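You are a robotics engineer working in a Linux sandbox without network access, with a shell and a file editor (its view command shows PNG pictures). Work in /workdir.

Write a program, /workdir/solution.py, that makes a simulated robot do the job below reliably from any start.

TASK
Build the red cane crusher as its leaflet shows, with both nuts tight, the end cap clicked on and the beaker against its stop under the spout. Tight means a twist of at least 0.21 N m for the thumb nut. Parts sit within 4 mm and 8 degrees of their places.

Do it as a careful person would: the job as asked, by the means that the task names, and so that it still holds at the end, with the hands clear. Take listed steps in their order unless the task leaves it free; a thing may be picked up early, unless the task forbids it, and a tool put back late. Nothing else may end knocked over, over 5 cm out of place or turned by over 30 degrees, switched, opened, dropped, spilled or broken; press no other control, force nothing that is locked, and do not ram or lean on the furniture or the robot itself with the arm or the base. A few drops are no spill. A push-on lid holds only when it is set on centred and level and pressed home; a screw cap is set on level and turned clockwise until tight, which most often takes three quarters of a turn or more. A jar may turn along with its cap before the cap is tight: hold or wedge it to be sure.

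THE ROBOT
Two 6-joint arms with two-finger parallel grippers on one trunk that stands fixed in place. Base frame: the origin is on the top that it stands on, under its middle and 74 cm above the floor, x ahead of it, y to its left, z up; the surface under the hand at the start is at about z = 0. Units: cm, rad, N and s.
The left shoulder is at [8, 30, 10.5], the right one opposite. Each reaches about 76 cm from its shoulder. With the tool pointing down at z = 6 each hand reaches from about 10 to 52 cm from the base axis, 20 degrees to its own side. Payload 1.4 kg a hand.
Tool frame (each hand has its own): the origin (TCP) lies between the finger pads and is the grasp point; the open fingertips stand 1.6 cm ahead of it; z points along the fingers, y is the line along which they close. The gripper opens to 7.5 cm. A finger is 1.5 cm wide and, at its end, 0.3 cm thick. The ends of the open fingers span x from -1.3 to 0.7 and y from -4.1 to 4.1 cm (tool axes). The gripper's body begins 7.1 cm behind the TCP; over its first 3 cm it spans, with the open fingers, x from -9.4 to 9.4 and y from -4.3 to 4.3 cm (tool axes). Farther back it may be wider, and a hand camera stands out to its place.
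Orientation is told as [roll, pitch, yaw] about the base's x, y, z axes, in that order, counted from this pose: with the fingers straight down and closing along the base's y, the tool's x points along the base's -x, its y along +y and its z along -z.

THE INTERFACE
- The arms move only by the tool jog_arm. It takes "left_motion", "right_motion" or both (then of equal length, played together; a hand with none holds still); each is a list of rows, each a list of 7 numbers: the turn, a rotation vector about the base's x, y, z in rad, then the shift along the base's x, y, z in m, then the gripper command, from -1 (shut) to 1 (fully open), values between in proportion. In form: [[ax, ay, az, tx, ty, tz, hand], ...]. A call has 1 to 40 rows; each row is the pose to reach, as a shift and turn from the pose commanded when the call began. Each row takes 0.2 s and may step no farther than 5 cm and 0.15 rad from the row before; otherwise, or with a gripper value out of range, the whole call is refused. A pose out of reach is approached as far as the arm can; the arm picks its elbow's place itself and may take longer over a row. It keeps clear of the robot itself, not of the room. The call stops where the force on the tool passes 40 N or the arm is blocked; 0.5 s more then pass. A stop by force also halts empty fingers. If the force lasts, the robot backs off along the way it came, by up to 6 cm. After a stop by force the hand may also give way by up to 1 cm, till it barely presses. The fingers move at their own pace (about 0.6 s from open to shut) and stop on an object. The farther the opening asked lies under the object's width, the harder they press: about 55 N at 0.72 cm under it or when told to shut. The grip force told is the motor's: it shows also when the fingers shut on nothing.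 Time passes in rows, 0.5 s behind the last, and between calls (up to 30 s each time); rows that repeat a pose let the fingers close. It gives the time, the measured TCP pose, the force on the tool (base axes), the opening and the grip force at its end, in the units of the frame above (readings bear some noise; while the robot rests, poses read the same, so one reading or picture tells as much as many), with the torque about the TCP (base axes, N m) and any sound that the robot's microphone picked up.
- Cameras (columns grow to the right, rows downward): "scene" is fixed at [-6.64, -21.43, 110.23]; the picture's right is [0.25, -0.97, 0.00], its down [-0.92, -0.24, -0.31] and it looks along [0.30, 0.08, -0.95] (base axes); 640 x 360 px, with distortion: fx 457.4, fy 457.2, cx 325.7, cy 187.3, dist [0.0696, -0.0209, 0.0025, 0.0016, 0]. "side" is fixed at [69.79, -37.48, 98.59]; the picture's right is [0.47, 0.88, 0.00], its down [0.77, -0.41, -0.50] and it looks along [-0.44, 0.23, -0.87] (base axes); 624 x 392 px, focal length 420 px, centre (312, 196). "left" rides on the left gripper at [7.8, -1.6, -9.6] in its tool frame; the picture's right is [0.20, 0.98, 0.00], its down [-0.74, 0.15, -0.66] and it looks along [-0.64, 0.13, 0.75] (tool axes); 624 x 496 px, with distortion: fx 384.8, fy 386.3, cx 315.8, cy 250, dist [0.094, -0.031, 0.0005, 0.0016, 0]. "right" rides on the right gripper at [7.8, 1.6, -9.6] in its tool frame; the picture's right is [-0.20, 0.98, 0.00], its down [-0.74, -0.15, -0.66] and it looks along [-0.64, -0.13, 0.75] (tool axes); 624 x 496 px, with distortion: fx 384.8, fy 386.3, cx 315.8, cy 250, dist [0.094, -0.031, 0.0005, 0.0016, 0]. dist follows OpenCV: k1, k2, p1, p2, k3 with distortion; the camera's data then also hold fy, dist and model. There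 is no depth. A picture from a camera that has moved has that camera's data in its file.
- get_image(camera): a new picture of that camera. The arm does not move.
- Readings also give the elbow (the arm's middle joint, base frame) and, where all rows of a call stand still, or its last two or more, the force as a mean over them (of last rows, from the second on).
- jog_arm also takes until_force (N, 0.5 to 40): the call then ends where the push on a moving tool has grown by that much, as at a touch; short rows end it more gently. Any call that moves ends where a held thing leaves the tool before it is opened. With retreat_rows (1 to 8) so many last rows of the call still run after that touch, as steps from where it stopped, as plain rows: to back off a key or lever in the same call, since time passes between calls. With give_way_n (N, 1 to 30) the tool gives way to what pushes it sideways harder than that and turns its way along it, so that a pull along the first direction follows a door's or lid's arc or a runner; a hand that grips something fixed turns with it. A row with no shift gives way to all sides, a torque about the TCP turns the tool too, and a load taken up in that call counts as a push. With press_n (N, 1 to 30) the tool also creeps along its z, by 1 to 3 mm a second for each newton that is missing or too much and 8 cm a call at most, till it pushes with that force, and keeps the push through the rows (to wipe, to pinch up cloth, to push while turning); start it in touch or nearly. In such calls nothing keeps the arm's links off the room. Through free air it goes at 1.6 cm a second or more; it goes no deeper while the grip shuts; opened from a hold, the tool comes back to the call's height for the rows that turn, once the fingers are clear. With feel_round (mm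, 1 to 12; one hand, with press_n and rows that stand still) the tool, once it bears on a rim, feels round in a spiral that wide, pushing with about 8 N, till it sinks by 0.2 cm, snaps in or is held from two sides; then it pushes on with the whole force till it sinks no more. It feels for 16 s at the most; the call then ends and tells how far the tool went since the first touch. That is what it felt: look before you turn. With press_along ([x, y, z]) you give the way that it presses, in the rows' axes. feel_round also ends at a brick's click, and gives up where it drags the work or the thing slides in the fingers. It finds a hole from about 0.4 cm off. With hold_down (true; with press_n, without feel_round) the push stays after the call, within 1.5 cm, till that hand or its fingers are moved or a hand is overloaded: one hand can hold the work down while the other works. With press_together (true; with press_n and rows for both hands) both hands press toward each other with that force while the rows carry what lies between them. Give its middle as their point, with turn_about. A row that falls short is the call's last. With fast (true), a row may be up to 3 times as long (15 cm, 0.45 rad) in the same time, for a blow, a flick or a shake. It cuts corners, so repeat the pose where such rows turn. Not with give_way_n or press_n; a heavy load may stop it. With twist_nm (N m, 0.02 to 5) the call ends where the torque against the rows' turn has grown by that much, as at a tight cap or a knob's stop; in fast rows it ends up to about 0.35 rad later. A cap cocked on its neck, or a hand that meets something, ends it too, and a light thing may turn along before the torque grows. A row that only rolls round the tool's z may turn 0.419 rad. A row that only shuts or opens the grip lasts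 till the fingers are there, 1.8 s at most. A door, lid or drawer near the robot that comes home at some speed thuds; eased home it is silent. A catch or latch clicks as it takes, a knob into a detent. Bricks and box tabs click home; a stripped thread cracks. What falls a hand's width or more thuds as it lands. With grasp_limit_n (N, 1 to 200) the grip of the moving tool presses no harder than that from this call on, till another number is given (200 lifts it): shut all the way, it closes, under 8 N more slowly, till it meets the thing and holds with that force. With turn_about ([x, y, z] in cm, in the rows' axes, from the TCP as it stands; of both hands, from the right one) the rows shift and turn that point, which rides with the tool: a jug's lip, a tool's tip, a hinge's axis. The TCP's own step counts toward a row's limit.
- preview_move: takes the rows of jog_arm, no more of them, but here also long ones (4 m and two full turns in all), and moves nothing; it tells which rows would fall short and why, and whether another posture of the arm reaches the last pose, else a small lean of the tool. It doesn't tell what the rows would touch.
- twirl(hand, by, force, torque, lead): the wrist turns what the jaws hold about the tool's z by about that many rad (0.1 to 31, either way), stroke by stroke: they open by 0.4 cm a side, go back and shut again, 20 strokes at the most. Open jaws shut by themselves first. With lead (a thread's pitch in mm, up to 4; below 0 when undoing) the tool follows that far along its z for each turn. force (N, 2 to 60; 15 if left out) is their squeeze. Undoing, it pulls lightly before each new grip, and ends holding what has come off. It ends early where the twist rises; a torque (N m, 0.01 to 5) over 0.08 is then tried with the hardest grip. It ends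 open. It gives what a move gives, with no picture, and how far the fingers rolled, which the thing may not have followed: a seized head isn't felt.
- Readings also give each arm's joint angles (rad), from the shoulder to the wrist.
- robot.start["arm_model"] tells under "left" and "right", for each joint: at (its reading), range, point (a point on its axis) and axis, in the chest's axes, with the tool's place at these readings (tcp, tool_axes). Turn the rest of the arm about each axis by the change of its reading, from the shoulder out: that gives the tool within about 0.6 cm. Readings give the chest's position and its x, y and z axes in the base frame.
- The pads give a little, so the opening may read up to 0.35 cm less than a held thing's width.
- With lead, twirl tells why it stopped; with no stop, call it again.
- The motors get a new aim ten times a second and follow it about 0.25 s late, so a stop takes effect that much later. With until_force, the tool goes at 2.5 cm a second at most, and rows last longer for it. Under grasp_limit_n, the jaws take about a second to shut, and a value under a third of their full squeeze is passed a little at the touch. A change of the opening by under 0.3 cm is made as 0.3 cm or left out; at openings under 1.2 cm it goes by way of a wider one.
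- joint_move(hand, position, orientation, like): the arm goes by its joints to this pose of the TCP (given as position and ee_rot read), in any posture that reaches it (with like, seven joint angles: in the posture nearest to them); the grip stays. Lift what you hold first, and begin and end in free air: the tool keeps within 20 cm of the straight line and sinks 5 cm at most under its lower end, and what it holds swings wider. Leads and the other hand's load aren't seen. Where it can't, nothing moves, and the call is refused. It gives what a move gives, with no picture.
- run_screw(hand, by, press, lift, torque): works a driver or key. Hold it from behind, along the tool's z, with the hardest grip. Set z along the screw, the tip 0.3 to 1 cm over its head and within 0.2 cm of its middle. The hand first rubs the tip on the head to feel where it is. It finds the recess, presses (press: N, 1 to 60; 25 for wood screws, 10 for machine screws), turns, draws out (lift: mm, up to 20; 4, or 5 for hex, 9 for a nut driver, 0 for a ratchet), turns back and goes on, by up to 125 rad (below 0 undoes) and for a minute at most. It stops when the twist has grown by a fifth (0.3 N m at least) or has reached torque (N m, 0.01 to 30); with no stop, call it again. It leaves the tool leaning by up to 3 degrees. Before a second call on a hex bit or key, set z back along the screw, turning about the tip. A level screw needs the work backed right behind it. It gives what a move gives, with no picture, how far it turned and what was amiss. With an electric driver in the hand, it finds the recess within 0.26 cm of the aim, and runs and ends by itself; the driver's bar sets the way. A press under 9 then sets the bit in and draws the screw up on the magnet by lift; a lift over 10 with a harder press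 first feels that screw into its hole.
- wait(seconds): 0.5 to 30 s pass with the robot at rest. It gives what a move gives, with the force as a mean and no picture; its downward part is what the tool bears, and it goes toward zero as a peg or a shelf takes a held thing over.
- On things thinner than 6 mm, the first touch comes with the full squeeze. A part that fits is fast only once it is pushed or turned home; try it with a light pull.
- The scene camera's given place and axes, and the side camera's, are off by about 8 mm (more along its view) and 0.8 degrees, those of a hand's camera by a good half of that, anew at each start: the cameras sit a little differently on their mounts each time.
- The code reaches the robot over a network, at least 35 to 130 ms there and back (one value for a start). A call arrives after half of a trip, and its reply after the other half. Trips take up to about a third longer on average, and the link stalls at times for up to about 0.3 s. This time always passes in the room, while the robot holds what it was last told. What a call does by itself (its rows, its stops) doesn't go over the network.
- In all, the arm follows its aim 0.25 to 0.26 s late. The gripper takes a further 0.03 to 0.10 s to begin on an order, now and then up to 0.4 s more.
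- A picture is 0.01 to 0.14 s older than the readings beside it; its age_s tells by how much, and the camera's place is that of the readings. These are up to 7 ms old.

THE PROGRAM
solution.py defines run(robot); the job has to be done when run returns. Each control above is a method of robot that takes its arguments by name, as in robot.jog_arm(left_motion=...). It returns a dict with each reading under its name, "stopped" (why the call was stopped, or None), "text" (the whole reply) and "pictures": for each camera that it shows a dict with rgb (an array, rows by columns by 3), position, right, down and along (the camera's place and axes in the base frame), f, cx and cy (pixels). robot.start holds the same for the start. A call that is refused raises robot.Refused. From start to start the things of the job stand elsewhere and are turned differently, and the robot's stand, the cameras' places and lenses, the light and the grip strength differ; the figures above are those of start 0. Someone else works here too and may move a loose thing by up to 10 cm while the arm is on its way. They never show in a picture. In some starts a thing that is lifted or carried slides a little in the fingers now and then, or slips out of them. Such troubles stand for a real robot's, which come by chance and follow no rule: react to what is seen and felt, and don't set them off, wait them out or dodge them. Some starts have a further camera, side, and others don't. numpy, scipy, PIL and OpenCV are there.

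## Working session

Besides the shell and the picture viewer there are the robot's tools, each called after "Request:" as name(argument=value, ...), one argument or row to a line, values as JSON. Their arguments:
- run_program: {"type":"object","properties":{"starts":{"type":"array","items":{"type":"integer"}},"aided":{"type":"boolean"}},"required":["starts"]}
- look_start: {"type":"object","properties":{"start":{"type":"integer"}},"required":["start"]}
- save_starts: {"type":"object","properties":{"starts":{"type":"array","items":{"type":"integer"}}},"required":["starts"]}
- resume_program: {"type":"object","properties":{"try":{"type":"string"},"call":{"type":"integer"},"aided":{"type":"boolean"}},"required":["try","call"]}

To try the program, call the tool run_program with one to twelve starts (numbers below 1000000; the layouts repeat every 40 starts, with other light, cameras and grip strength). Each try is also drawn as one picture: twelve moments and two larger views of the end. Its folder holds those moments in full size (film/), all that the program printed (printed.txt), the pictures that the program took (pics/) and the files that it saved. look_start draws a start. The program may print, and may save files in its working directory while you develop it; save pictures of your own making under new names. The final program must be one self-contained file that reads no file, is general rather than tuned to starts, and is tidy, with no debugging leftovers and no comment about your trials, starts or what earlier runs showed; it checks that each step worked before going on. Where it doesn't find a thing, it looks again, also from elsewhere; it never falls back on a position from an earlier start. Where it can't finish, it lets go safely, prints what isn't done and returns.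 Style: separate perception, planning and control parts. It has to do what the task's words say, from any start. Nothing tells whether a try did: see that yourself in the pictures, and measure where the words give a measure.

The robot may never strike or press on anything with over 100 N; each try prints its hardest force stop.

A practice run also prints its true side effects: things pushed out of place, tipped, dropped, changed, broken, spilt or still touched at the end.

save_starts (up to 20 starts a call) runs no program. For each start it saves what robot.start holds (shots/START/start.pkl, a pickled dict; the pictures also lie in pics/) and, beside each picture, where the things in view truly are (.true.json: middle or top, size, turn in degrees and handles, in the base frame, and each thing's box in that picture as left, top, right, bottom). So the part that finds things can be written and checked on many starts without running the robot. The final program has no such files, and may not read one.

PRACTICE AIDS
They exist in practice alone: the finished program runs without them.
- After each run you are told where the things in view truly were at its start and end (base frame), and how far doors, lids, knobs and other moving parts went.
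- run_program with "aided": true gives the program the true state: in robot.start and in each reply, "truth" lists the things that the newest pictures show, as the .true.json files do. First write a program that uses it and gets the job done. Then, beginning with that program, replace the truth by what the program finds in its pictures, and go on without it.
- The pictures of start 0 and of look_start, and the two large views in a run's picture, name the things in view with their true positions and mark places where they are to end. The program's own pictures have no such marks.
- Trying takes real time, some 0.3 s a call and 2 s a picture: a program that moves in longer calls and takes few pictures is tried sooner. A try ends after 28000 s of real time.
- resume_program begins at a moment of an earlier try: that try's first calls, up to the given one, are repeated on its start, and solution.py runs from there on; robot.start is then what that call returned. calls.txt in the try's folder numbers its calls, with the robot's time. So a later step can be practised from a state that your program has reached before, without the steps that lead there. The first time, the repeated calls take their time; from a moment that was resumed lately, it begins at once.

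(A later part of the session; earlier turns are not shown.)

View /workdir/tmp/a.png

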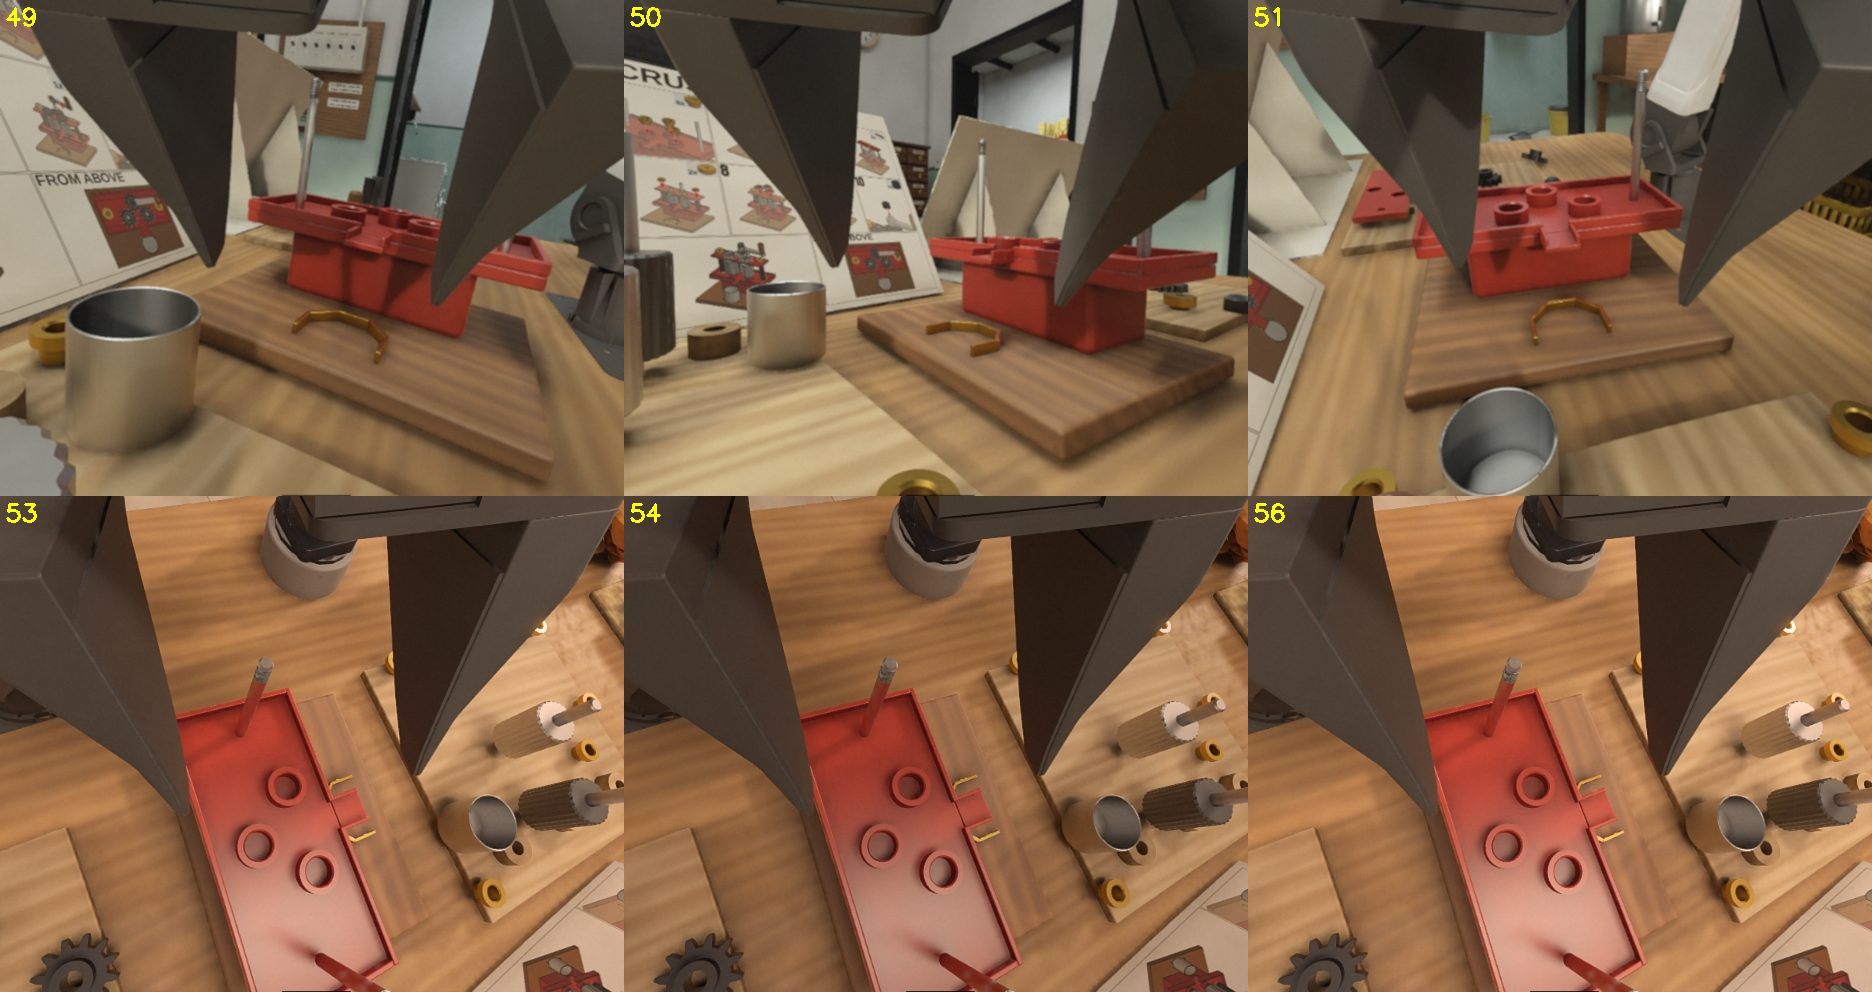

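```bash
cd /workdir; cat >> dev/lib.py <<'E'
def loadK(s):
    D=old(f'005_start{s}')+(old(f'008_start{s}') if s!=22 else [])
    a,b,cams,sup,*_=pickle.load(open(f'/workdir/tmp/K{s}.pkl','rb'));M=models();M['left'].values=a;M['right'].values=b
    P=[oldpic(d,M) for d in D]
    for p,c,n in zip(P,cams,sup):
        if n>60: p.frame.at=c;p.frame.cov=doubt(.05*DEG,.03)
        p.n=n
    return P,M
def tri(obs):
    A=0;b=0
    for p,px in obs:
        r=unit(p.frame.at[:3,:3]@np.r_[p.slopes([px])[0],1]);m=np.eye(3)-np.outer(r,r);A=A+m;b=b+m@p.eye()
    x=np.linalg.solve(A,b);return x,max(norm(p.project(x)[0]-px) for p,px in obs)
def draw(o,size=300,pad=1.15,mark=True,r=12):
    pts,px,n,w=o.lay();c=(px.min(0)+px.max(0))/2;half=max(12,(px.max(0)-px.min(0)).max()/2*pad);k=size/2/half
    M=np.array([[-k,0,size/2+k*c[0]],[0,-k,size/2+k*c[1]]]);im=cv2.warpAffine((255*(o.picture.rgb[:,:,::-1]/255.)**0.8).astype(np.uint8),M,(size,size),flags=cv2.INTER_CUBIC)
    if mark:
        for p in px@M[:,:2].T+M[:,2]: cv2.circle(im,tuple(np.round(p*16).astype(int)),r,(255,255,0),-1,cv2.LINE_AA,4)
    return im
E
cat > tmp/t.py <<'E'
exec(open('/workdir/dev/lib.py').read())
P,M=loadK(7);Bs=pose((27,-15.6,-0.8),rot_about(Z,174*DEG))
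def T(name,*o):
    obs=[]
    for x,y in o:
        k=int(x//624)+3*int(y//496);obs.append((P[72+[49,50,51,53,54,56][k]-1],np.array([623-x%624,495-y%496.])))
    x,e=tri(obs);print(name,carry(inverse(Bs),x),'%.1f'%e)
T('stud-',(317,78),(982,141));T('stud+',(1643,71),(265,662))
T('board+f top',(551,462),(1064,436),(1731,335));T('board+f bot',(549,478),(1062,458),(1729,349));T('board -f top',(859,311),(1406,391));T('board+r',(526,318),(1233,356))
T('ped+f bot',(464,337),(1091,353),(1628,277));T('ped-f bot',(287,284),(964,311),(1472,295));T('ped+r bot',(1144,340),(474,300))
T('tray+f top',(550,268),(1680,207),(290,689));T('tray+f bot',(548,292),(1676,227));T('tray-f top',(248,199),(930,239),(398,963))
T('sock+',(1585,200),(288,786));T('sock-',(1511,207),(317,871),(349,209));T('sock r',(1542,189),(256,845),(396,212))
T('spout+',(384,246),(1579,245),(365,819-27));T('spout-',(347,240),(1544,250))
T('stop+',(379,361),(973,355),(1610,333));T('stop-',(294,333),(927,335),(1536,344));T('stop+top',(379,351),(972,348),(1611,325));T('stop mid',(1570,299),(345,312))
E
python3 tmp/t.py
```

```text
stud- [-8.36  3.01 18.36] 0.6
stud+ [ 8.1   3.32 18.64] 0.5
board+f top [11.71 -8.66  1.57] 0.6
board+f bot [11.73 -8.79  0.62] 4.5
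board -f top [-11.04  -9.09   1.64] 2.6
board+r [11.64  8.8   2.02] 0.0
ped+f bot [ 7.15 -0.08  2.14] 3.3
ped-f bot [-7.04  0.45  1.52] 0.5
ped+r bot [7.45 5.87 2.71] 6.3
tray+f top [10.43 -1.49  8.82] 2.5
tray+f bot [10.85 -0.58  6.9 ] 3.3
tray-f top [-10.56  -1.61   8.39] 0.7
sock+ [3.12 1.51 9.05] 0.9
sock- [-3.12  1.64  8.92] 0.5
sock r [-0.02  5.02  9.04] 1.4
spout+ [ 1.14 -4.49  8.12] 6.4
spout- [-1.22 -3.73  7.65] 2.3
stop+ [ 3.09 -6.85  1.87] 2.7
stop- [-2.53 -6.83  1.61] 0.7
stop+top [ 3.06 -6.88  2.48] 2.6
stop mid [ 0.26 -5.32  3.77] 3.5
```

```bash
cd /workdir; cat > dev/dims2.py <<'E'
exec(open('/workdir/dev/lib.py').read())
from scipy.spatial import cKDTree
def fitdims(build,P,fixed,insts,its=10,r0=4,sd0=.3):
    names=[k for k in P if k not in fixed];P=dict(P);P0=dict(P)
    frames=list(dict.fromkeys([f for f,_,_ in insts]+[p.frame for _,ps,_ in insts for p in ps]));pri={f:f.at for f in frames};n=len(names);sl={f:np.arange(6)+n+6*k for k,f in enumerate(frames)}
    for it in range(its):
        reach=max(1.6,r0*0.8**it);S=build(P);Sd=[build({**P,k:P[k]+1e-4}) for k in names];J=[];W=[];M=[];O=[]
        for f,ps,scr in insts:
            for p in ps:
                o=Outline(p,S,f,scr)
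                if len(o.rows)<6: continue
                O.append(o);eye=carry(inverse(f.world()),p.eye());rows=S.edges(eye)
                idx=cKDTree(rows[:,:6]).query(o.rows[:,:6])[1]
                pts,nr,w,m=o.misses(reach);j=np.zeros((len(w),n+6*len(frames)))
                for fr,pl in o.pulls(pts,nr):
                    j[:,sl[fr]]=pl
                    if fr is f: rate=pl[:,3:]@f.at[:3,:3]
                for k,s in enumerate(Sd):
                    r2=s.edges(eye);r2=r2[idx] if len(r2)==len(rows) else r2[cKDTree(r2[:,:6]).query(o.rows[:,:6])[1]]
                    j[:,k]=dot(rate,np.clip((r2[:,:3]-o.rows[:,:3])/1e-4,-15,15))
                J.append(j);W.append(w);M.append(m)
        J,W,M=map(np.concatenate,(J,W,M));K=sparse.block_diag([np.eye(n)/sd0**2]*(n>0)+[np.linalg.inv(f.cov) for f in frames]).toarray()
        b=K@np.concatenate([[P0[k]-P[k] for k in names]]+[step_between(f.at,pri[f]) for f in frames]);st=np.zeros(len(b))
        for wd in(.6,.4,.3):
            t=W/(1+((M-J@st)/(wd*reach))**2)**1.5;H=K+J.T@(J*t[:,None]);st=np.linalg.solve(H,b+J.T@(t*M))
        for k,nm in enumerate(names): P[nm]+=st[k]
        for f in frames: f.at=nudged(f.at,st[sl[f]])
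    sd=np.sqrt(np.diag(np.linalg.inv(H)))
    print(' '.join(f'{k}={P[k]:.3f}({sd[i]*1000:.0f})' for i,k in enumerate(names)),'| med px %.2f'%np.median(np.abs(M[W>0.3])),'agree %.2f'%agreement(O)[0])
    for f,_,_ in insts: print('   at',f.at[:3,3],'yaw %.1f'%(yaw_of(f.at)/DEG),'z',f.at[:3,2]/DEG)
    return P,O
def place(shape,frame,pics,yaws=(0,),span=1.0,screens=(),zs=(0,)):
    best=(-9,None);sh=lattice(np.arange(-span,span+.01,.07),np.arange(-span,span+.01,.07),zs);at=frame.at
    for y in yaws:
        frame.at=pose(at[:3,3],rot_about(Z,y)@at[:3,:3]);tot=0;wt=0
        for p in pics:
            o=Outline(p,shape,frame,screens);c=carry(frame.at,shape.middle);d=p.project(c+sh)[0]-p.project(c)[0];R=int(np.abs(d).max()/1.5)+1
            s,w=o.scores(R,1.5);tot=tot+sample(cv2.GaussianBlur(s,(0,0),0.8),(d/1.5+R).reshape(len(zs),-1,2)).ravel();wt+=w
        if tot.max()/wt>best[0]: best=(tot.max()/wt,shifted(frame.at,sh[tot.argmax()]))
    frame.at=best[1];return best[0]
def base(p):
    c=p['cy'];w=p['wall'];tx=p['tx'];y0=c-p['ty'];y1=c+p['ty'];f=p['floor'];r=p['rim'];sx=p['spx']
    S=[block((-11.5,11.5),(-9,9),(0,p['bz'])),block((-p['px'],p['px']),(c-p['py'],c+p['py']),(p['bz'],p['t0'])),block((-tx,tx),(y0,y1),(p['t0'],f)),
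       block((-tx,tx),(y1-w,y1),(f,r)),block((-tx,-tx+w),(y0,y1-w),(f,r)),block((tx-w,tx),(y0,y1-w),(f,r)),block((sx-w,tx-w),(y0,y0+w),(f,r)),block((-tx+w,-sx+w),(y0,y0+w),(f,r)),
       block((-sx,sx),(p['spy'],y0),(p['sp0'],p['sp1'])),block((-sx,-sx+p['spw']),(p['spy'],y0),(p['sp1'],p['sp2'])),block((sx-p['spw'],sx),(p['spy'],y0),(p['sp1'],p['sp2']))]
    S+=[tube(p['sr'],f,p['top'],at=(x,c)) for x in(-8,8)]+[tube(p['kr'],f,p['kz'],bore=p['kb'],at=a) for a in((p['kx'],c-p['kf']),(-p['kx'],c-p['kf']),(0,c+p['kk']))]
    return Shape(S,pitch=.3)
E
cat > tmp/t.py <<'E'
exec(open('/workdir/dev/dims2.py').read())
P,M=loadK(7);f=Frame(pose((27,-15.6,-0.7),rot_about(Z,174*DEG)),doubt(1*DEG,.5))
p=dict(cy=3.2,wall=.3,tx=10.5,ty=4.7,floor=7.8,rim=8.5,spx=1.2,bz=1.5,px=7,py=3,t0=7,spy=-3.9,sp0=7.4,sp1=7.8,sp2=8.2,spw=.2,sr=.4,top=18.6,kr=1.25,kz=8.9,kb=.9,kx=2.9,kf=1.7,kk=1.7)
S=base(p);ps=[q for q in P if q.n>60 and Outline(q,S,f).share>.4];ps=sorted(ps,key=lambda q:norm(q.eye()-[27,-15,9]))[:20]+[P[120],P[121],P[122]];print(len(ps))
print(place(S,f,ps[:8],span=.8,zs=np.arange(-.5,.5,.1)),f.at[:3,3])
p,O=fitdims(base,p,['top'],[(f,ps,())],its=9,r0=6)
pickle.dump((p,f.at),open('tmp/b.pkl','wb'))
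mont([draw(o,620,1.03) for o in [O[i] for i in(0,5,9,-1,-2,-3)]],3)
E
time python3 tmp/t.py
```

```text
23
0.5363864131984306 [ 26.9  -15.63  -0.8 ]
cy=3.199(7) wall=0.009(5) tx=10.392(6) ty=4.516(4) floor=7.955(9) rim=8.575(194) spx=1.134(7) bz=1.562(8) px=7.022(14) py=2.746(21) t0=6.946(11) spy=-4.088(11) sp0=7.742(18) sp1=7.757(14) sp2=8.229(214) spw=-0.001(9) sr=0.365(3) kr=1.218(3) kz=9.019(9) kb=1.133(4) kx=3.120(4) kf=1.585(6) kk=1.709(7) | med px 0.59 agree 0.59
   at [ 26.69 -15.61  -0.88] yaw 174.6 z [ 0.86  0.22 57.29]
real	0m13.928s
user	0m13.673s
sys	0m0.244s
```

View /workdir/tmp/a.png

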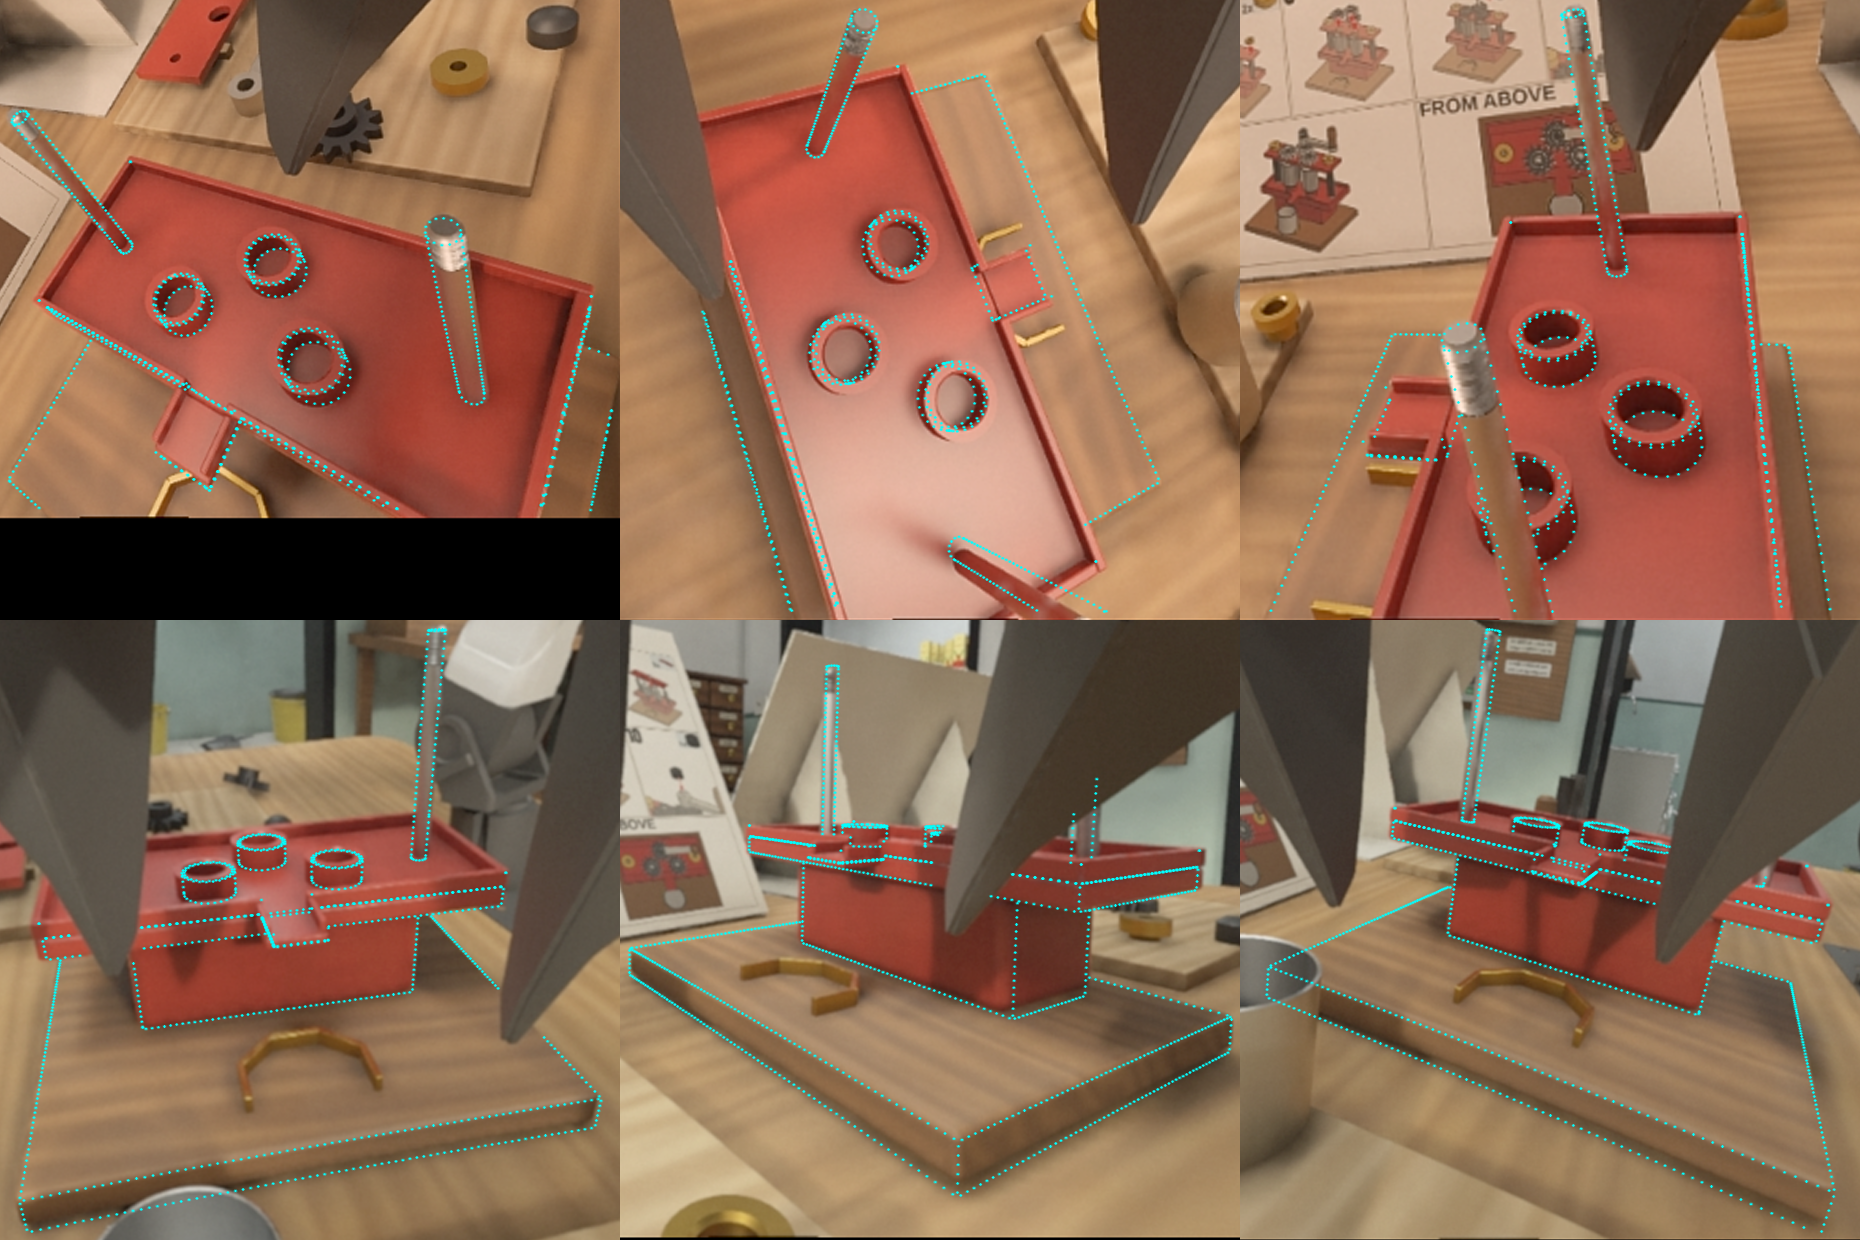

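```bash
cd /workdir; sed -i "s/for x in(-8,8)\]/for x in(-p['stx'],p['stx'])]/" dev/dims2.py; cat > tmp/t.py <<'E'
exec(open('/workdir/dev/dims2.py').read())
P,M=loadK(7);p,at=pickle.load(open('tmp/b.pkl','rb'));f=Frame(at,doubt(1*DEG,.5))
p=dict(cy=3.2,wall=.3,tx=10.5,ty=4.55,floor=8,rim=8.7,spx=1.25,bz=1.56,px=7,py=2.8,t0=7,spy=-4.0,sp0=7.7,sp1=7.95,sp2=8.4,spw=.2,sr=.37,top=18.6,kr=1.3,kz=9.05,kb=.92,kx=3.12,kf=1.6,kk=1.7,stx=8.2)
S=base(p);ps=[q for q in P if q.n>60 and Outline(q,S,f).share>.4];ps=sorted(ps,key=lambda q:norm(q.eye()-[27,-15,9]))[3:30]+[P[120],P[121],P[122]];print(len(ps))
p,O=fitdims(base,p,['top','wall','spw','sp1','kr','kb'],[(f,ps,())],its=4,r0=3)
p,O=fitdims(base,p,['top','spw','sp1'],[(f,ps,())],its=8,r0=2)
pickle.dump((p,f.at),open('tmp/b2.pkl','wb'))
mont([draw(o,620,1.03) for o in [O[i] for i in(0,2,6,-1,-2,-3)]],3)
E
time python3 tmp/t.py
```

```text
30
cy=3.211(5) tx=10.531(4) ty=4.550(2) floor=8.027(8) rim=8.627(7) spx=1.224(4) bz=1.576(7) px=7.039(12) py=2.798(9) t0=6.961(9) spy=-4.012(9) sp0=7.651(14) sp2=8.215(14) sr=0.395(2) kz=9.071(8) kx=3.125(4) kf=1.601(4) kk=1.705(6) stx=8.200(4) | med px 0.56 agree 0.61
   at [ 26.76 -15.58  -0.86] yaw 174.6 z [ 1.13  0.21 57.28]
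cy=3.207(5) wall=0.341(3) tx=10.553(4) ty=4.507(2) floor=8.032(7) rim=8.701(6) spx=1.302(3) bz=1.600(7) px=7.063(13) py=2.768(11) t0=6.978(8) spy=-4.041(9) sp0=7.692(14) sp2=7.978(12) sr=0.393(2) kr=1.424(2) kz=9.196(7) kb=0.933(3) kx=3.116(3) kf=1.665(3) kk=1.659(3) stx=8.253(3) | med px 0.38 agree 0.64
   at [ 26.8  -15.61  -0.85] yaw 174.5 z [ 1.21  0.04 57.28]
real	0m18.926s
user	0m18.274s
sys	0m0.644s
```

View /workdir/tmp/a.png

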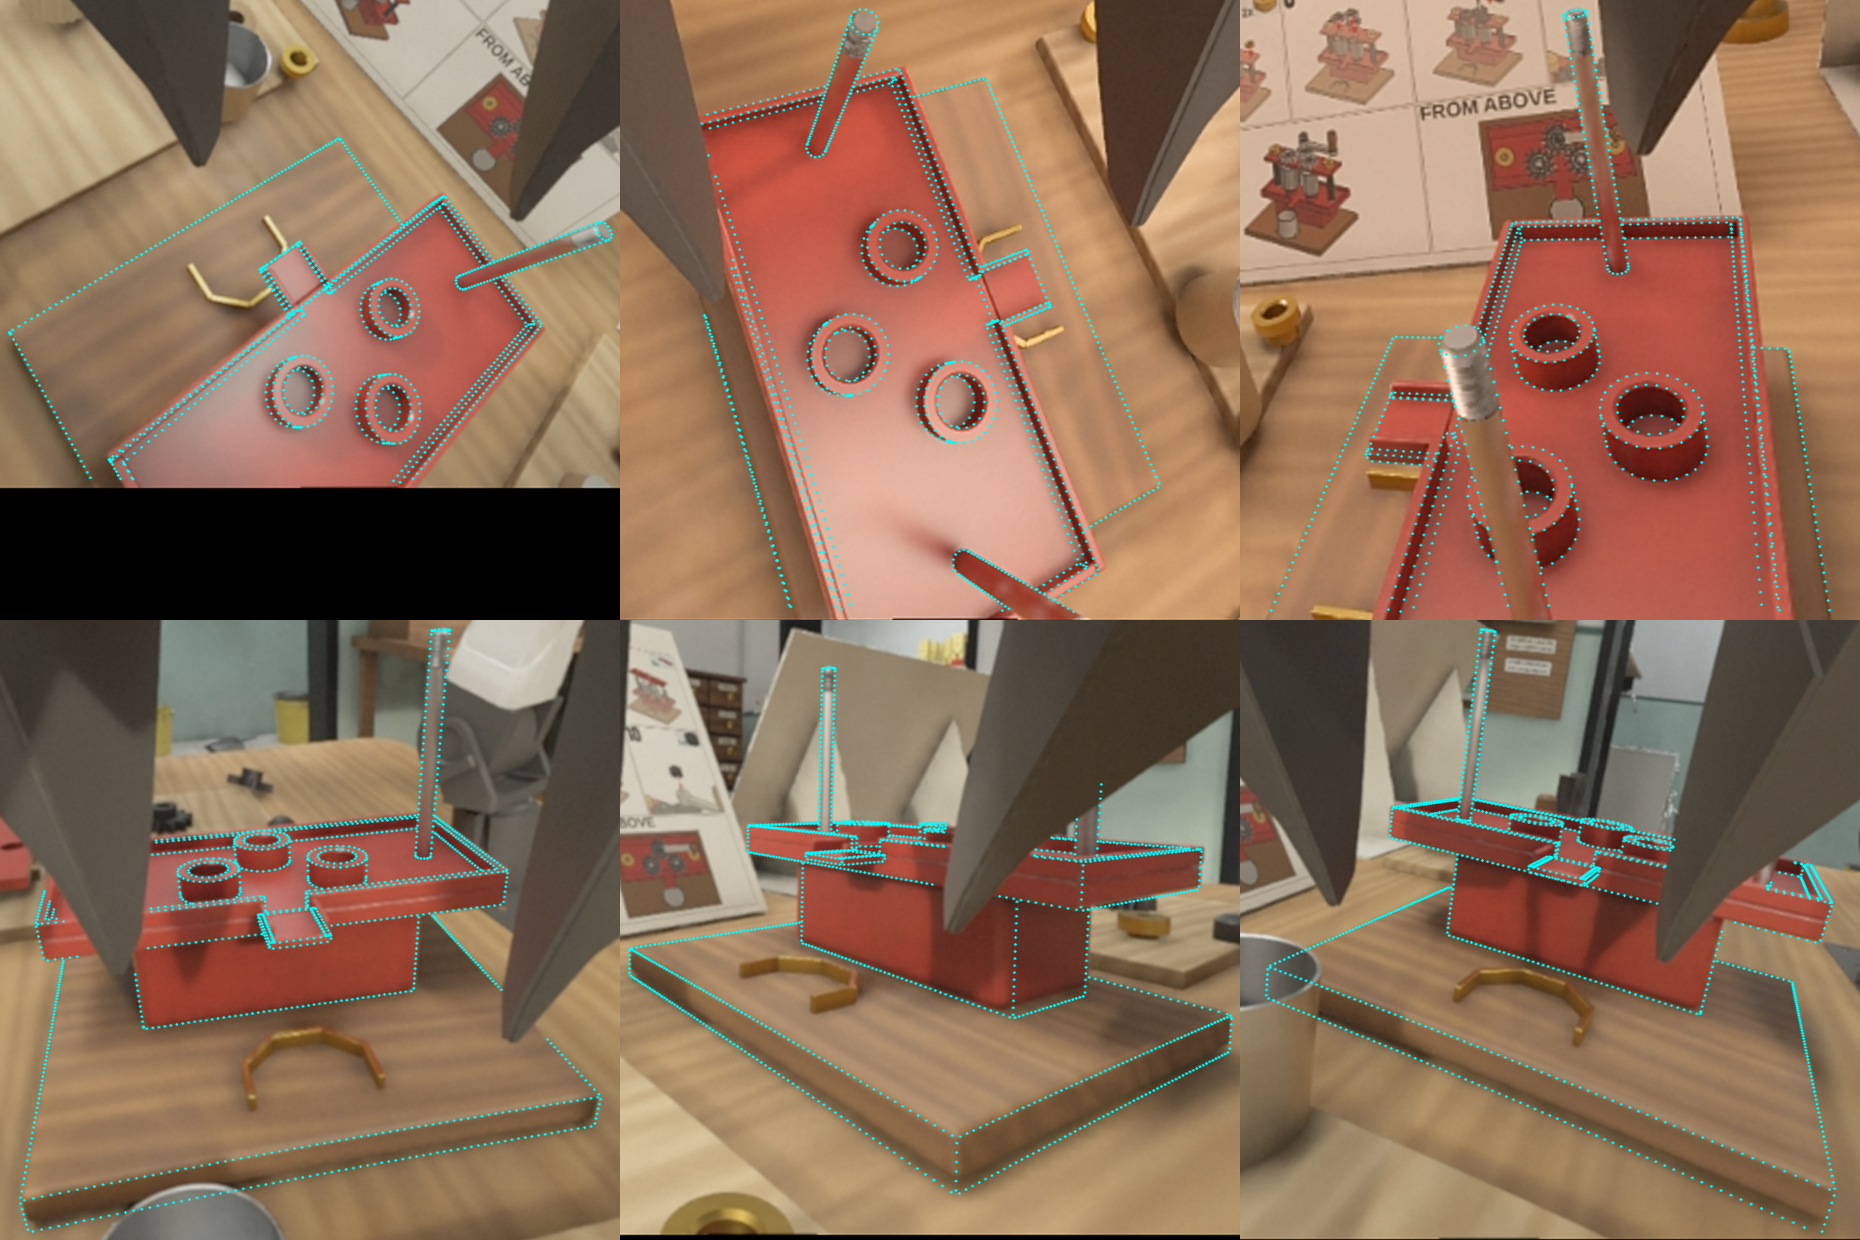

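```bash
cd /workdir
python3 - <<'E'
s=open('/workdir/src/e_calib.py').read()
a=s.index('def table_levels');s=s[:a]+'''class Calibration:
    """Fits the arms' models, each picture's small stray from them and the points seen, all to the pictures."""
    STRAY = np.r_[[0.12 * DEG] * 3, [0.05] * 3]

    def __init__(self, models, pictures):
        self.models, self.pictures = models, pictures
        self.view, self.point, self.slopes = find_tracks(pictures)
        if len(self.view) < 500:
            raise Trouble("too few features to calibrate the arms by")
        self.count = self.point.max() + 1
        self.strays = np.zeros((len(pictures), 6))
        self._place_cameras()
        for k in range(26):
            if k in (0, 4, 8, 14):
                self._triangulate()
            self._improve(max(0.5, 25 * 0.8 ** k))

    def anchor(self, marks):
        """Ties the fit to shapes that stand level at known heights. `marks` holds (shape, frame, prior pose)."""
        for reach in (2.5, 2, 2, 1.6, 1.6):
            outlines = [Outline(picture, shape, frame) for picture in self.pictures for shape, frame, _ in marks]
            self._improve(0.5, [o for o in outlines if o.share > 0.25], {m[1]: m[2] for m in marks}, reach)

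    def _place_cameras(self):
        modelled = [self.models[picture.hand].camera(picture.read) for picture in self.pictures]
        self.cameras = nudged(np.array([camera for camera, _ in modelled]), self.strays)
        self.chain = np.c_[np.concatenate([np.kron(np.eye(2)[HANDS.index(picture.hand)], rates)
                                           for picture, (_, rates) in zip(self.pictures, modelled)]),
                           np.eye(self.strays.size)]
        for picture, camera in zip(self.pictures, self.cameras):
            picture.frame.at = camera

    def _triangulate(self):
        cameras = self.cameras[self.view]
        rays = unit((cameras[:, :3, :3] @ np.c_[self.slopes, np.ones(len(self.view))][..., None])[..., 0])
        across = np.eye(3) - 0.997 * rays[:, :, None] * rays[:, None]
        aims = across @ (cameras[:, :3, 3] + 60 * rays)[..., None]
        self.points = np.linalg.solve(*(summed(self.point, a, self.count) for a in (across, aims)))[..., 0]

    def _from_points(self, width):
        """The normal equations of the cameras' steps, and how the points follow such steps."""
        views, axes = len(self.cameras), self.cameras[self.view, :3, :3]
        offsets = self.points[self.point] - self.cameras[self.view, :3, 3]
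        local = (offsets[:, None] @ axes)[:, 0]
        depth = np.maximum(local[:, 2:], 3)
        miss = self.slopes - local[:, :2] / depth
        spread = 1 + dot(miss, miss) / (2 * width) ** 2
        weight = ((local[:, 2] > 3) / width ** 2 / spread ** 2)[:, None, None]
        by_point = np.concatenate([np.broadcast_to(np.eye(2), (len(miss), 2, 2)), (miss - self.slopes)[..., None]], 2)
        by_point = by_point / depth[..., None] @ np.swapaxes(axes, 1, 2)
        by_camera = np.concatenate([by_point @ skew(offsets), -by_point], 2)
        point_t, camera_t = (weight * np.swapaxes(a, 1, 2) for a in (by_point, by_camera))
        firm = summed(self.point, point_t @ by_point, self.count)
        self.sure = (np.linalg.eigvalsh(firm)[:, 0] > 0.3 ** -2) & (np.bincount(self.point, spread < 2) >= 3)
        self.support = np.bincount(self.view, spread < 2, views)
        firm += np.eye(3) * (30 / (norm(self.points - (25, 0, 25)) + 20) ** 2)[:, None, None]
        pull = summed(self.point, point_t @ miss[..., None], self.count).ravel()
        loose = sparse.bsr_matrix((np.linalg.inv(firm), np.arange(self.count), np.arange(self.count + 1))).tocsr()
        ties = sparse.bsr_matrix((camera_t @ by_point, self.point, np.searchsorted(self.view, np.arange(views + 1))),
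                                 (6 * views, 3 * self.count)).tocsr()
        matrix = (sparse.block_diag(summed(self.view, camera_t @ by_camera, views)) - ties @ loose @ ties.T).toarray()
        vector = summed(self.view, camera_t @ miss[..., None], views).ravel() - ties @ (loose @ pull)
        return matrix, vector, lambda step: (loose @ (pull - ties.T @ step)).reshape(-1, 3)

    def _improve(self, width, outlines=(), priors=None, reach=2.0):
        matrix, vector, follow = self._from_points(width / self.pictures[0].focal[0])
        marks, models = list(priors or ()), [self.models[hand] for hand in HANDS]
        matrix, vector = np.pad(matrix, (0, 6 * len(marks))), np.pad(vector, (0, 6 * len(marks)))
        if outlines:
            rates, weights, misses = edge_terms(outlines, [p.frame for p in self.pictures] + marks, reach)
            trusted = rates.T * (3 * weights / (1 + (misses / (0.5 * reach)) ** 2) ** 1.5)
            matrix, vector = matrix + trusted @ rates, vector + trusted @ misses
        chain = block_diag(self.chain, np.eye(6 * len(marks)))
        spreads = np.r_[ArmModel.SPREAD, ArmModel.SPREAD, np.hypot(self.STRAY, 0.5 * self.strays).ravel()]
        stiffness = block_diag(np.diag(spreads ** -2.0), *[np.linalg.inv(mark.cov) for mark in marks])
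        back = np.concatenate([m.EXPECTED - m.values for m in models] + [-self.strays.ravel()]
                              + [step_between(mark.at, priors[mark]) for mark in marks])
        step = np.linalg.solve(chain.T @ matrix @ chain + stiffness, chain.T @ vector + stiffness @ back)
        size, ends = len(ArmModel.EXPECTED), self.chain.shape[1]
        for k, model in enumerate(models):
            model.values += step[k * size:(k + 1) * size]
        for mark, move in zip(marks, step[ends:].reshape(-1, 6)):
            mark.at = nudged(mark.at, move)
        self.strays += step[2 * size:ends].reshape(-1, 6)
        self.points += follow(self.chain @ step[:ends])
        self._place_cameras()


'''
s=s.replace('BOARD_TOP = 1.2\n\n\n','')
open('/workdir/src/e_calib.py','w').write(s)
s=open('/workdir/src/d_sight.py').read()
a=s.index('def settle');s=s[:a]+'''def edge_terms(outlines, frames, reach):
    """For all edge samples: how each step of the frames moves them, their weights and their misses."""
    terms = []
    for outline in outlines:
        points, normals, weights, misses = outline.misses(reach)
        rates = np.zeros((len(points), len(frames), 6))
        for frame, pull in outline.pulls(points, normals):
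            if frame in frames:
                rates[:, frames.index(frame)] = pull
        terms.append((rates.reshape(len(points), -1), weights / (1 + weights.sum() / 150), misses))
    return (np.concatenate(column) for column in zip(*terms))


def settle(outlines, priors=None, reaches=(3, 2.5, 2, 1.6, 1.6), keep=True):
    """Moves the frames so that the outlines lie on edges. With `keep`, what was learnt goes into their covariances."""
    outlines = [o for o in outlines if len(o.rows) > 3]
    frames = list(dict.fromkeys(f for o in outlines for f in o.frame.chain() + o.picture.frame.chain()))
    frames = [f for f in frames if f.cov is not None]
    if not frames:
        return
    priors = {f: (priors or {}).get(f, f.at) for f in frames}
    stiffness = block_diag(*[np.linalg.inv(f.cov) for f in frames])
    for reach in reaches:
        rates, weights, misses = edge_terms(outlines, frames, reach)
        back = stiffness @ np.concatenate([step_between(f.at, priors[f]) for f in frames])
        step = np.zeros(len(back))
        for width in (0.6, 0.4, 0.3):
            trusted = rates.T * (weights / (1 + ((misses - rates @ step) / (width * reach)) ** 2) ** 1.5)
            knowledge = stiffness + trusted @ rates
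            step = np.linalg.solve(knowledge, back + trusted @ misses)
        for frame, move in zip(frames, step.reshape(-1, 6)):
            frame.at = nudged(frame.at, move)
    if keep:
        cov = np.linalg.inv(knowledge).reshape(len(frames), 6, len(frames), 6)
        for k, frame in enumerate(frames):
            frame.cov = cov[k, :, k]


'''
open('/workdir/src/d_sight.py','w').write(s)
s=open('/workdir/src/a_geom.py').read()
s=s.replace('from scipy.sparse.csgraph','from scipy.linalg import block_diag\nfrom scipy.sparse.csgraph')
open('/workdir/src/a_geom.py','w').write(s)
E
cat > tmp/t.py <<'E'
exec(open('/workdir/dev/dims2.py').read())
s=int(sys.argv[1]);D=old(f'005_start{s}')+(old(f'008_start{s}') if s!=22 else [])
M=models();P=[oldpic(d,M) for d in D]
if not os.path.exists(f'tmp/T{s}.pkl'): pickle.dump(find_tracks(P),open(f'tmp/T{s}.pkl','wb'))
find_tracks=lambda _:pickle.load(open(f'tmp/T{s}.pkl','rb'))
p=dict(cy=3.2,wall=.3,tx=10.5,ty=4.5,floor=8,rim=8.7,spx=1.3,bz=1.6,px=7,py=2.75,t0=7,spy=-4.0,sp0=7.7,sp1=7.95,sp2=8.2,spw=.2,sr=.4,top=18.6,kr=1.41,kz=9.2,kb=.92,kx=3.1,kf=1.65,kk=1.65,stx=8.2);S=base(p)
C=Calibration(M,P);showm(M)
def st():
    g=C.support>60;print('  stray',np.median(np.abs(C.strays[g]),0)*1.48*[57,57,57,10,10,10],np.abs(C.strays[g]).max(0)*[57,57,57,10,10,10])
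st()
b=[t for t in truth(s) if t['name']=='crusher base'][0];T=pose(b['centre'][:2]+[0],rot_about(Z,b['yaw']*DEG));f=Frame(T,doubt(2*DEG,1))
ps=[q for q,n in zip(P,C.support) if n>60 and Outline(q,S,f).share>.5];ps=sorted(ps,key=lambda q:norm(q.eye()-T[:3,3]))[:16]
print(place(S,f,ps,yaws=np.arange(-2,2.1)*DEG,span=1.5,zs=np.arange(-1.5,1.5,.1)))
for q in ps: q.frame.cov=None
settle([Outline(q,S,f) for q in ps],reaches=(4,3,3,2,2,2),keep=False);print('free base',f.at[:3,3],b['centre'],f.at[:3,2]/DEG,yaw_of(f.at)/DEG,b['yaw'])
f.cov=doubt([.02*DEG,.02*DEG,1],[5,5,.01]);C.anchor([(S,f,pose([*f.at[:2,3],0],rot_about(Z,yaw_of(f.at))))]);print('anchored',f.at[:3,3],yaw_of(f.at)/DEG,agreement([Outline(q,S,f) for q in ps]));showm(M);st()
pickle.dump((M['left'].values,M['right'].values,C.cameras,C.support,C.points[C.sure],f.at),open(f'tmp/K{s}.pkl','wb'))
E
python3 tmp/t.py 7 > tmp/o7 2>&1 & python3 tmp/t.py 0; wait; cat tmp/o7; python3 tmp/t.py 22
```

```text
   left off [-2.09 -0.01  0.34 -0.17  0.39 -0.68] sag [ 0.    0.03  0.05 -0.04  0.81  0.5 ] mount [-0.58  0.01  0.26] [ 0.12 -0.47  0.04]
   right off [ 2.35 -0.63 -0.1  -5.53 -0.29  2.05] sag [0.   0.08 0.09 0.35 0.63 0.5 ] mount [-0.02 -0.04 -0.06] [ 0.05  0.37 -0.77]
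  stray [0.14 0.09 0.1  0.34 0.32 0.32] [ 1.39  0.7   3.39 11.99 11.89  1.81]
0.387786870439699
free base [25.43 -5.49 -0.1 ] [24.2, -6.3, 9.3] [ 0.39  0.33 57.29] 108.05275740284087 106.0
anchored [25.64 -5.44  0.  ] 108.22808496297235 (np.float64(0.6040720510872419), np.float64(12997.133353114836))
   left off [-2.05 -0.05 -0.15  0.12  0.65 -0.86] sag [ 0.    0.04  0.04 -0.16  0.91  0.5 ] mount [-0.55  0.13  0.28] [ 0.17 -0.5   0.06]
   right off [ 2.03 -0.67 -0.4  -5.56 -0.34  1.9 ] sag [0.   0.08 0.11 0.34 0.54 0.5 ] mount [-0.03 -0.01 -0.06] [ 0.13  0.38 -0.91]
  stray [0.19 0.11 0.11 0.54 0.32 0.34] [ 1.35  0.54  3.39 12.35 10.99  1.35]
   left off [-0.17  0.75 -0.28  0.63  1.29 -0.19] sag [0.   0.03 0.12 0.28 0.93 0.5 ] mount [-0.39  0.57 -0.16] [0.28 0.32 0.29]
   right off [ 1.17  0.48 -0.29 -0.32  2.34 -1.06] sag [0.   0.1  0.09 0.27 0.95 0.5 ] mount [-0.22 -0.01  0.05] [-0.19 -0.25  0.35]
  stray [0.07 0.08 0.16 0.42 0.44 0.26] [0.38 0.49 0.25 2.19 1.7  1.23]
0.5158352603425667
free base [ 26.84 -15.66  -0.49] [27.0, -15.6, 9.3] [ 0.9   0.01 57.29] 174.52826006495692 174.0
anchored [ 27.12 -15.67  -0.01] 174.47138382274917 (np.float64(0.6326866909743696), np.float64(14322.667418347517))
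   left off [ 0.16  0.89 -2.48  1.09  1.74 -0.13] sag [0.   0.01 0.33 0.27 0.56 0.5 ] mount [-0.45  0.7  -0.16] [0.2  0.33 0.32]
   right off [ 1.53  0.36 -0.65 -0.15  2.65 -0.77] sag [ 0.    0.04  0.09  0.   -0.08  0.5 ] mount [-0.29 -0.09  0.07] [-0.21 -0.26  0.22]
  stray [0.25 0.19 0.14 0.56 0.76 0.63] [0.52 0.86 0.36 2.62 2.1  3.37]
   left off [-1.42  0.09 -0.1  -0.19 -0.04  2.08] sag [0.   0.1  0.22 0.17 1.29 0.5 ] mount [-0.12 -0.89 -0.08] [-0.01 -0.08  0.37]
   right off [ 1.23  0.41 -0.06 -3.79 -0.57 -0.78] sag [0.   0.04 0.09 0.26 1.07 0.5 ] mount [-0.13  0.58 -0.05] [ 0.21  0.05 -0.41]
  stray [0.08 0.07 0.11 0.36 0.36 0.26] [0.5  0.41 0.3  1.16 0.73 0.85]
0.5025799846261705
free base [25.54 28.87 -0.5 ] [25.9, 28.5, 9.3] [ 1.28  0.1  57.28] 82.9693730790895 82.0
anchored [26.15 28.75 -0.01] 83.11625615238954 (np.float64(0.5907127408911123), np.float64(13616.989962085168))
   left off [-1.66 -0.41  0.75 -0.51 -0.72  1.97] sag [ 0.    0.13  0.03 -0.04  0.51  0.5 ] mount [-0.06 -1.06 -0.05] [ 0.06 -0.13  0.23]
   right off [ 1.44 -0.29 -0.54 -3.54  0.45 -1.03] sag [0.   0.06 0.08 0.38 0.85 0.5 ] mount [-0.2   0.64 -0.08] [ 0.28  0.08 -0.55]
  stray [0.33 0.12 0.11 0.5  0.52 0.55] [1.09 0.46 0.26 1.42 2.13 1.74]
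```

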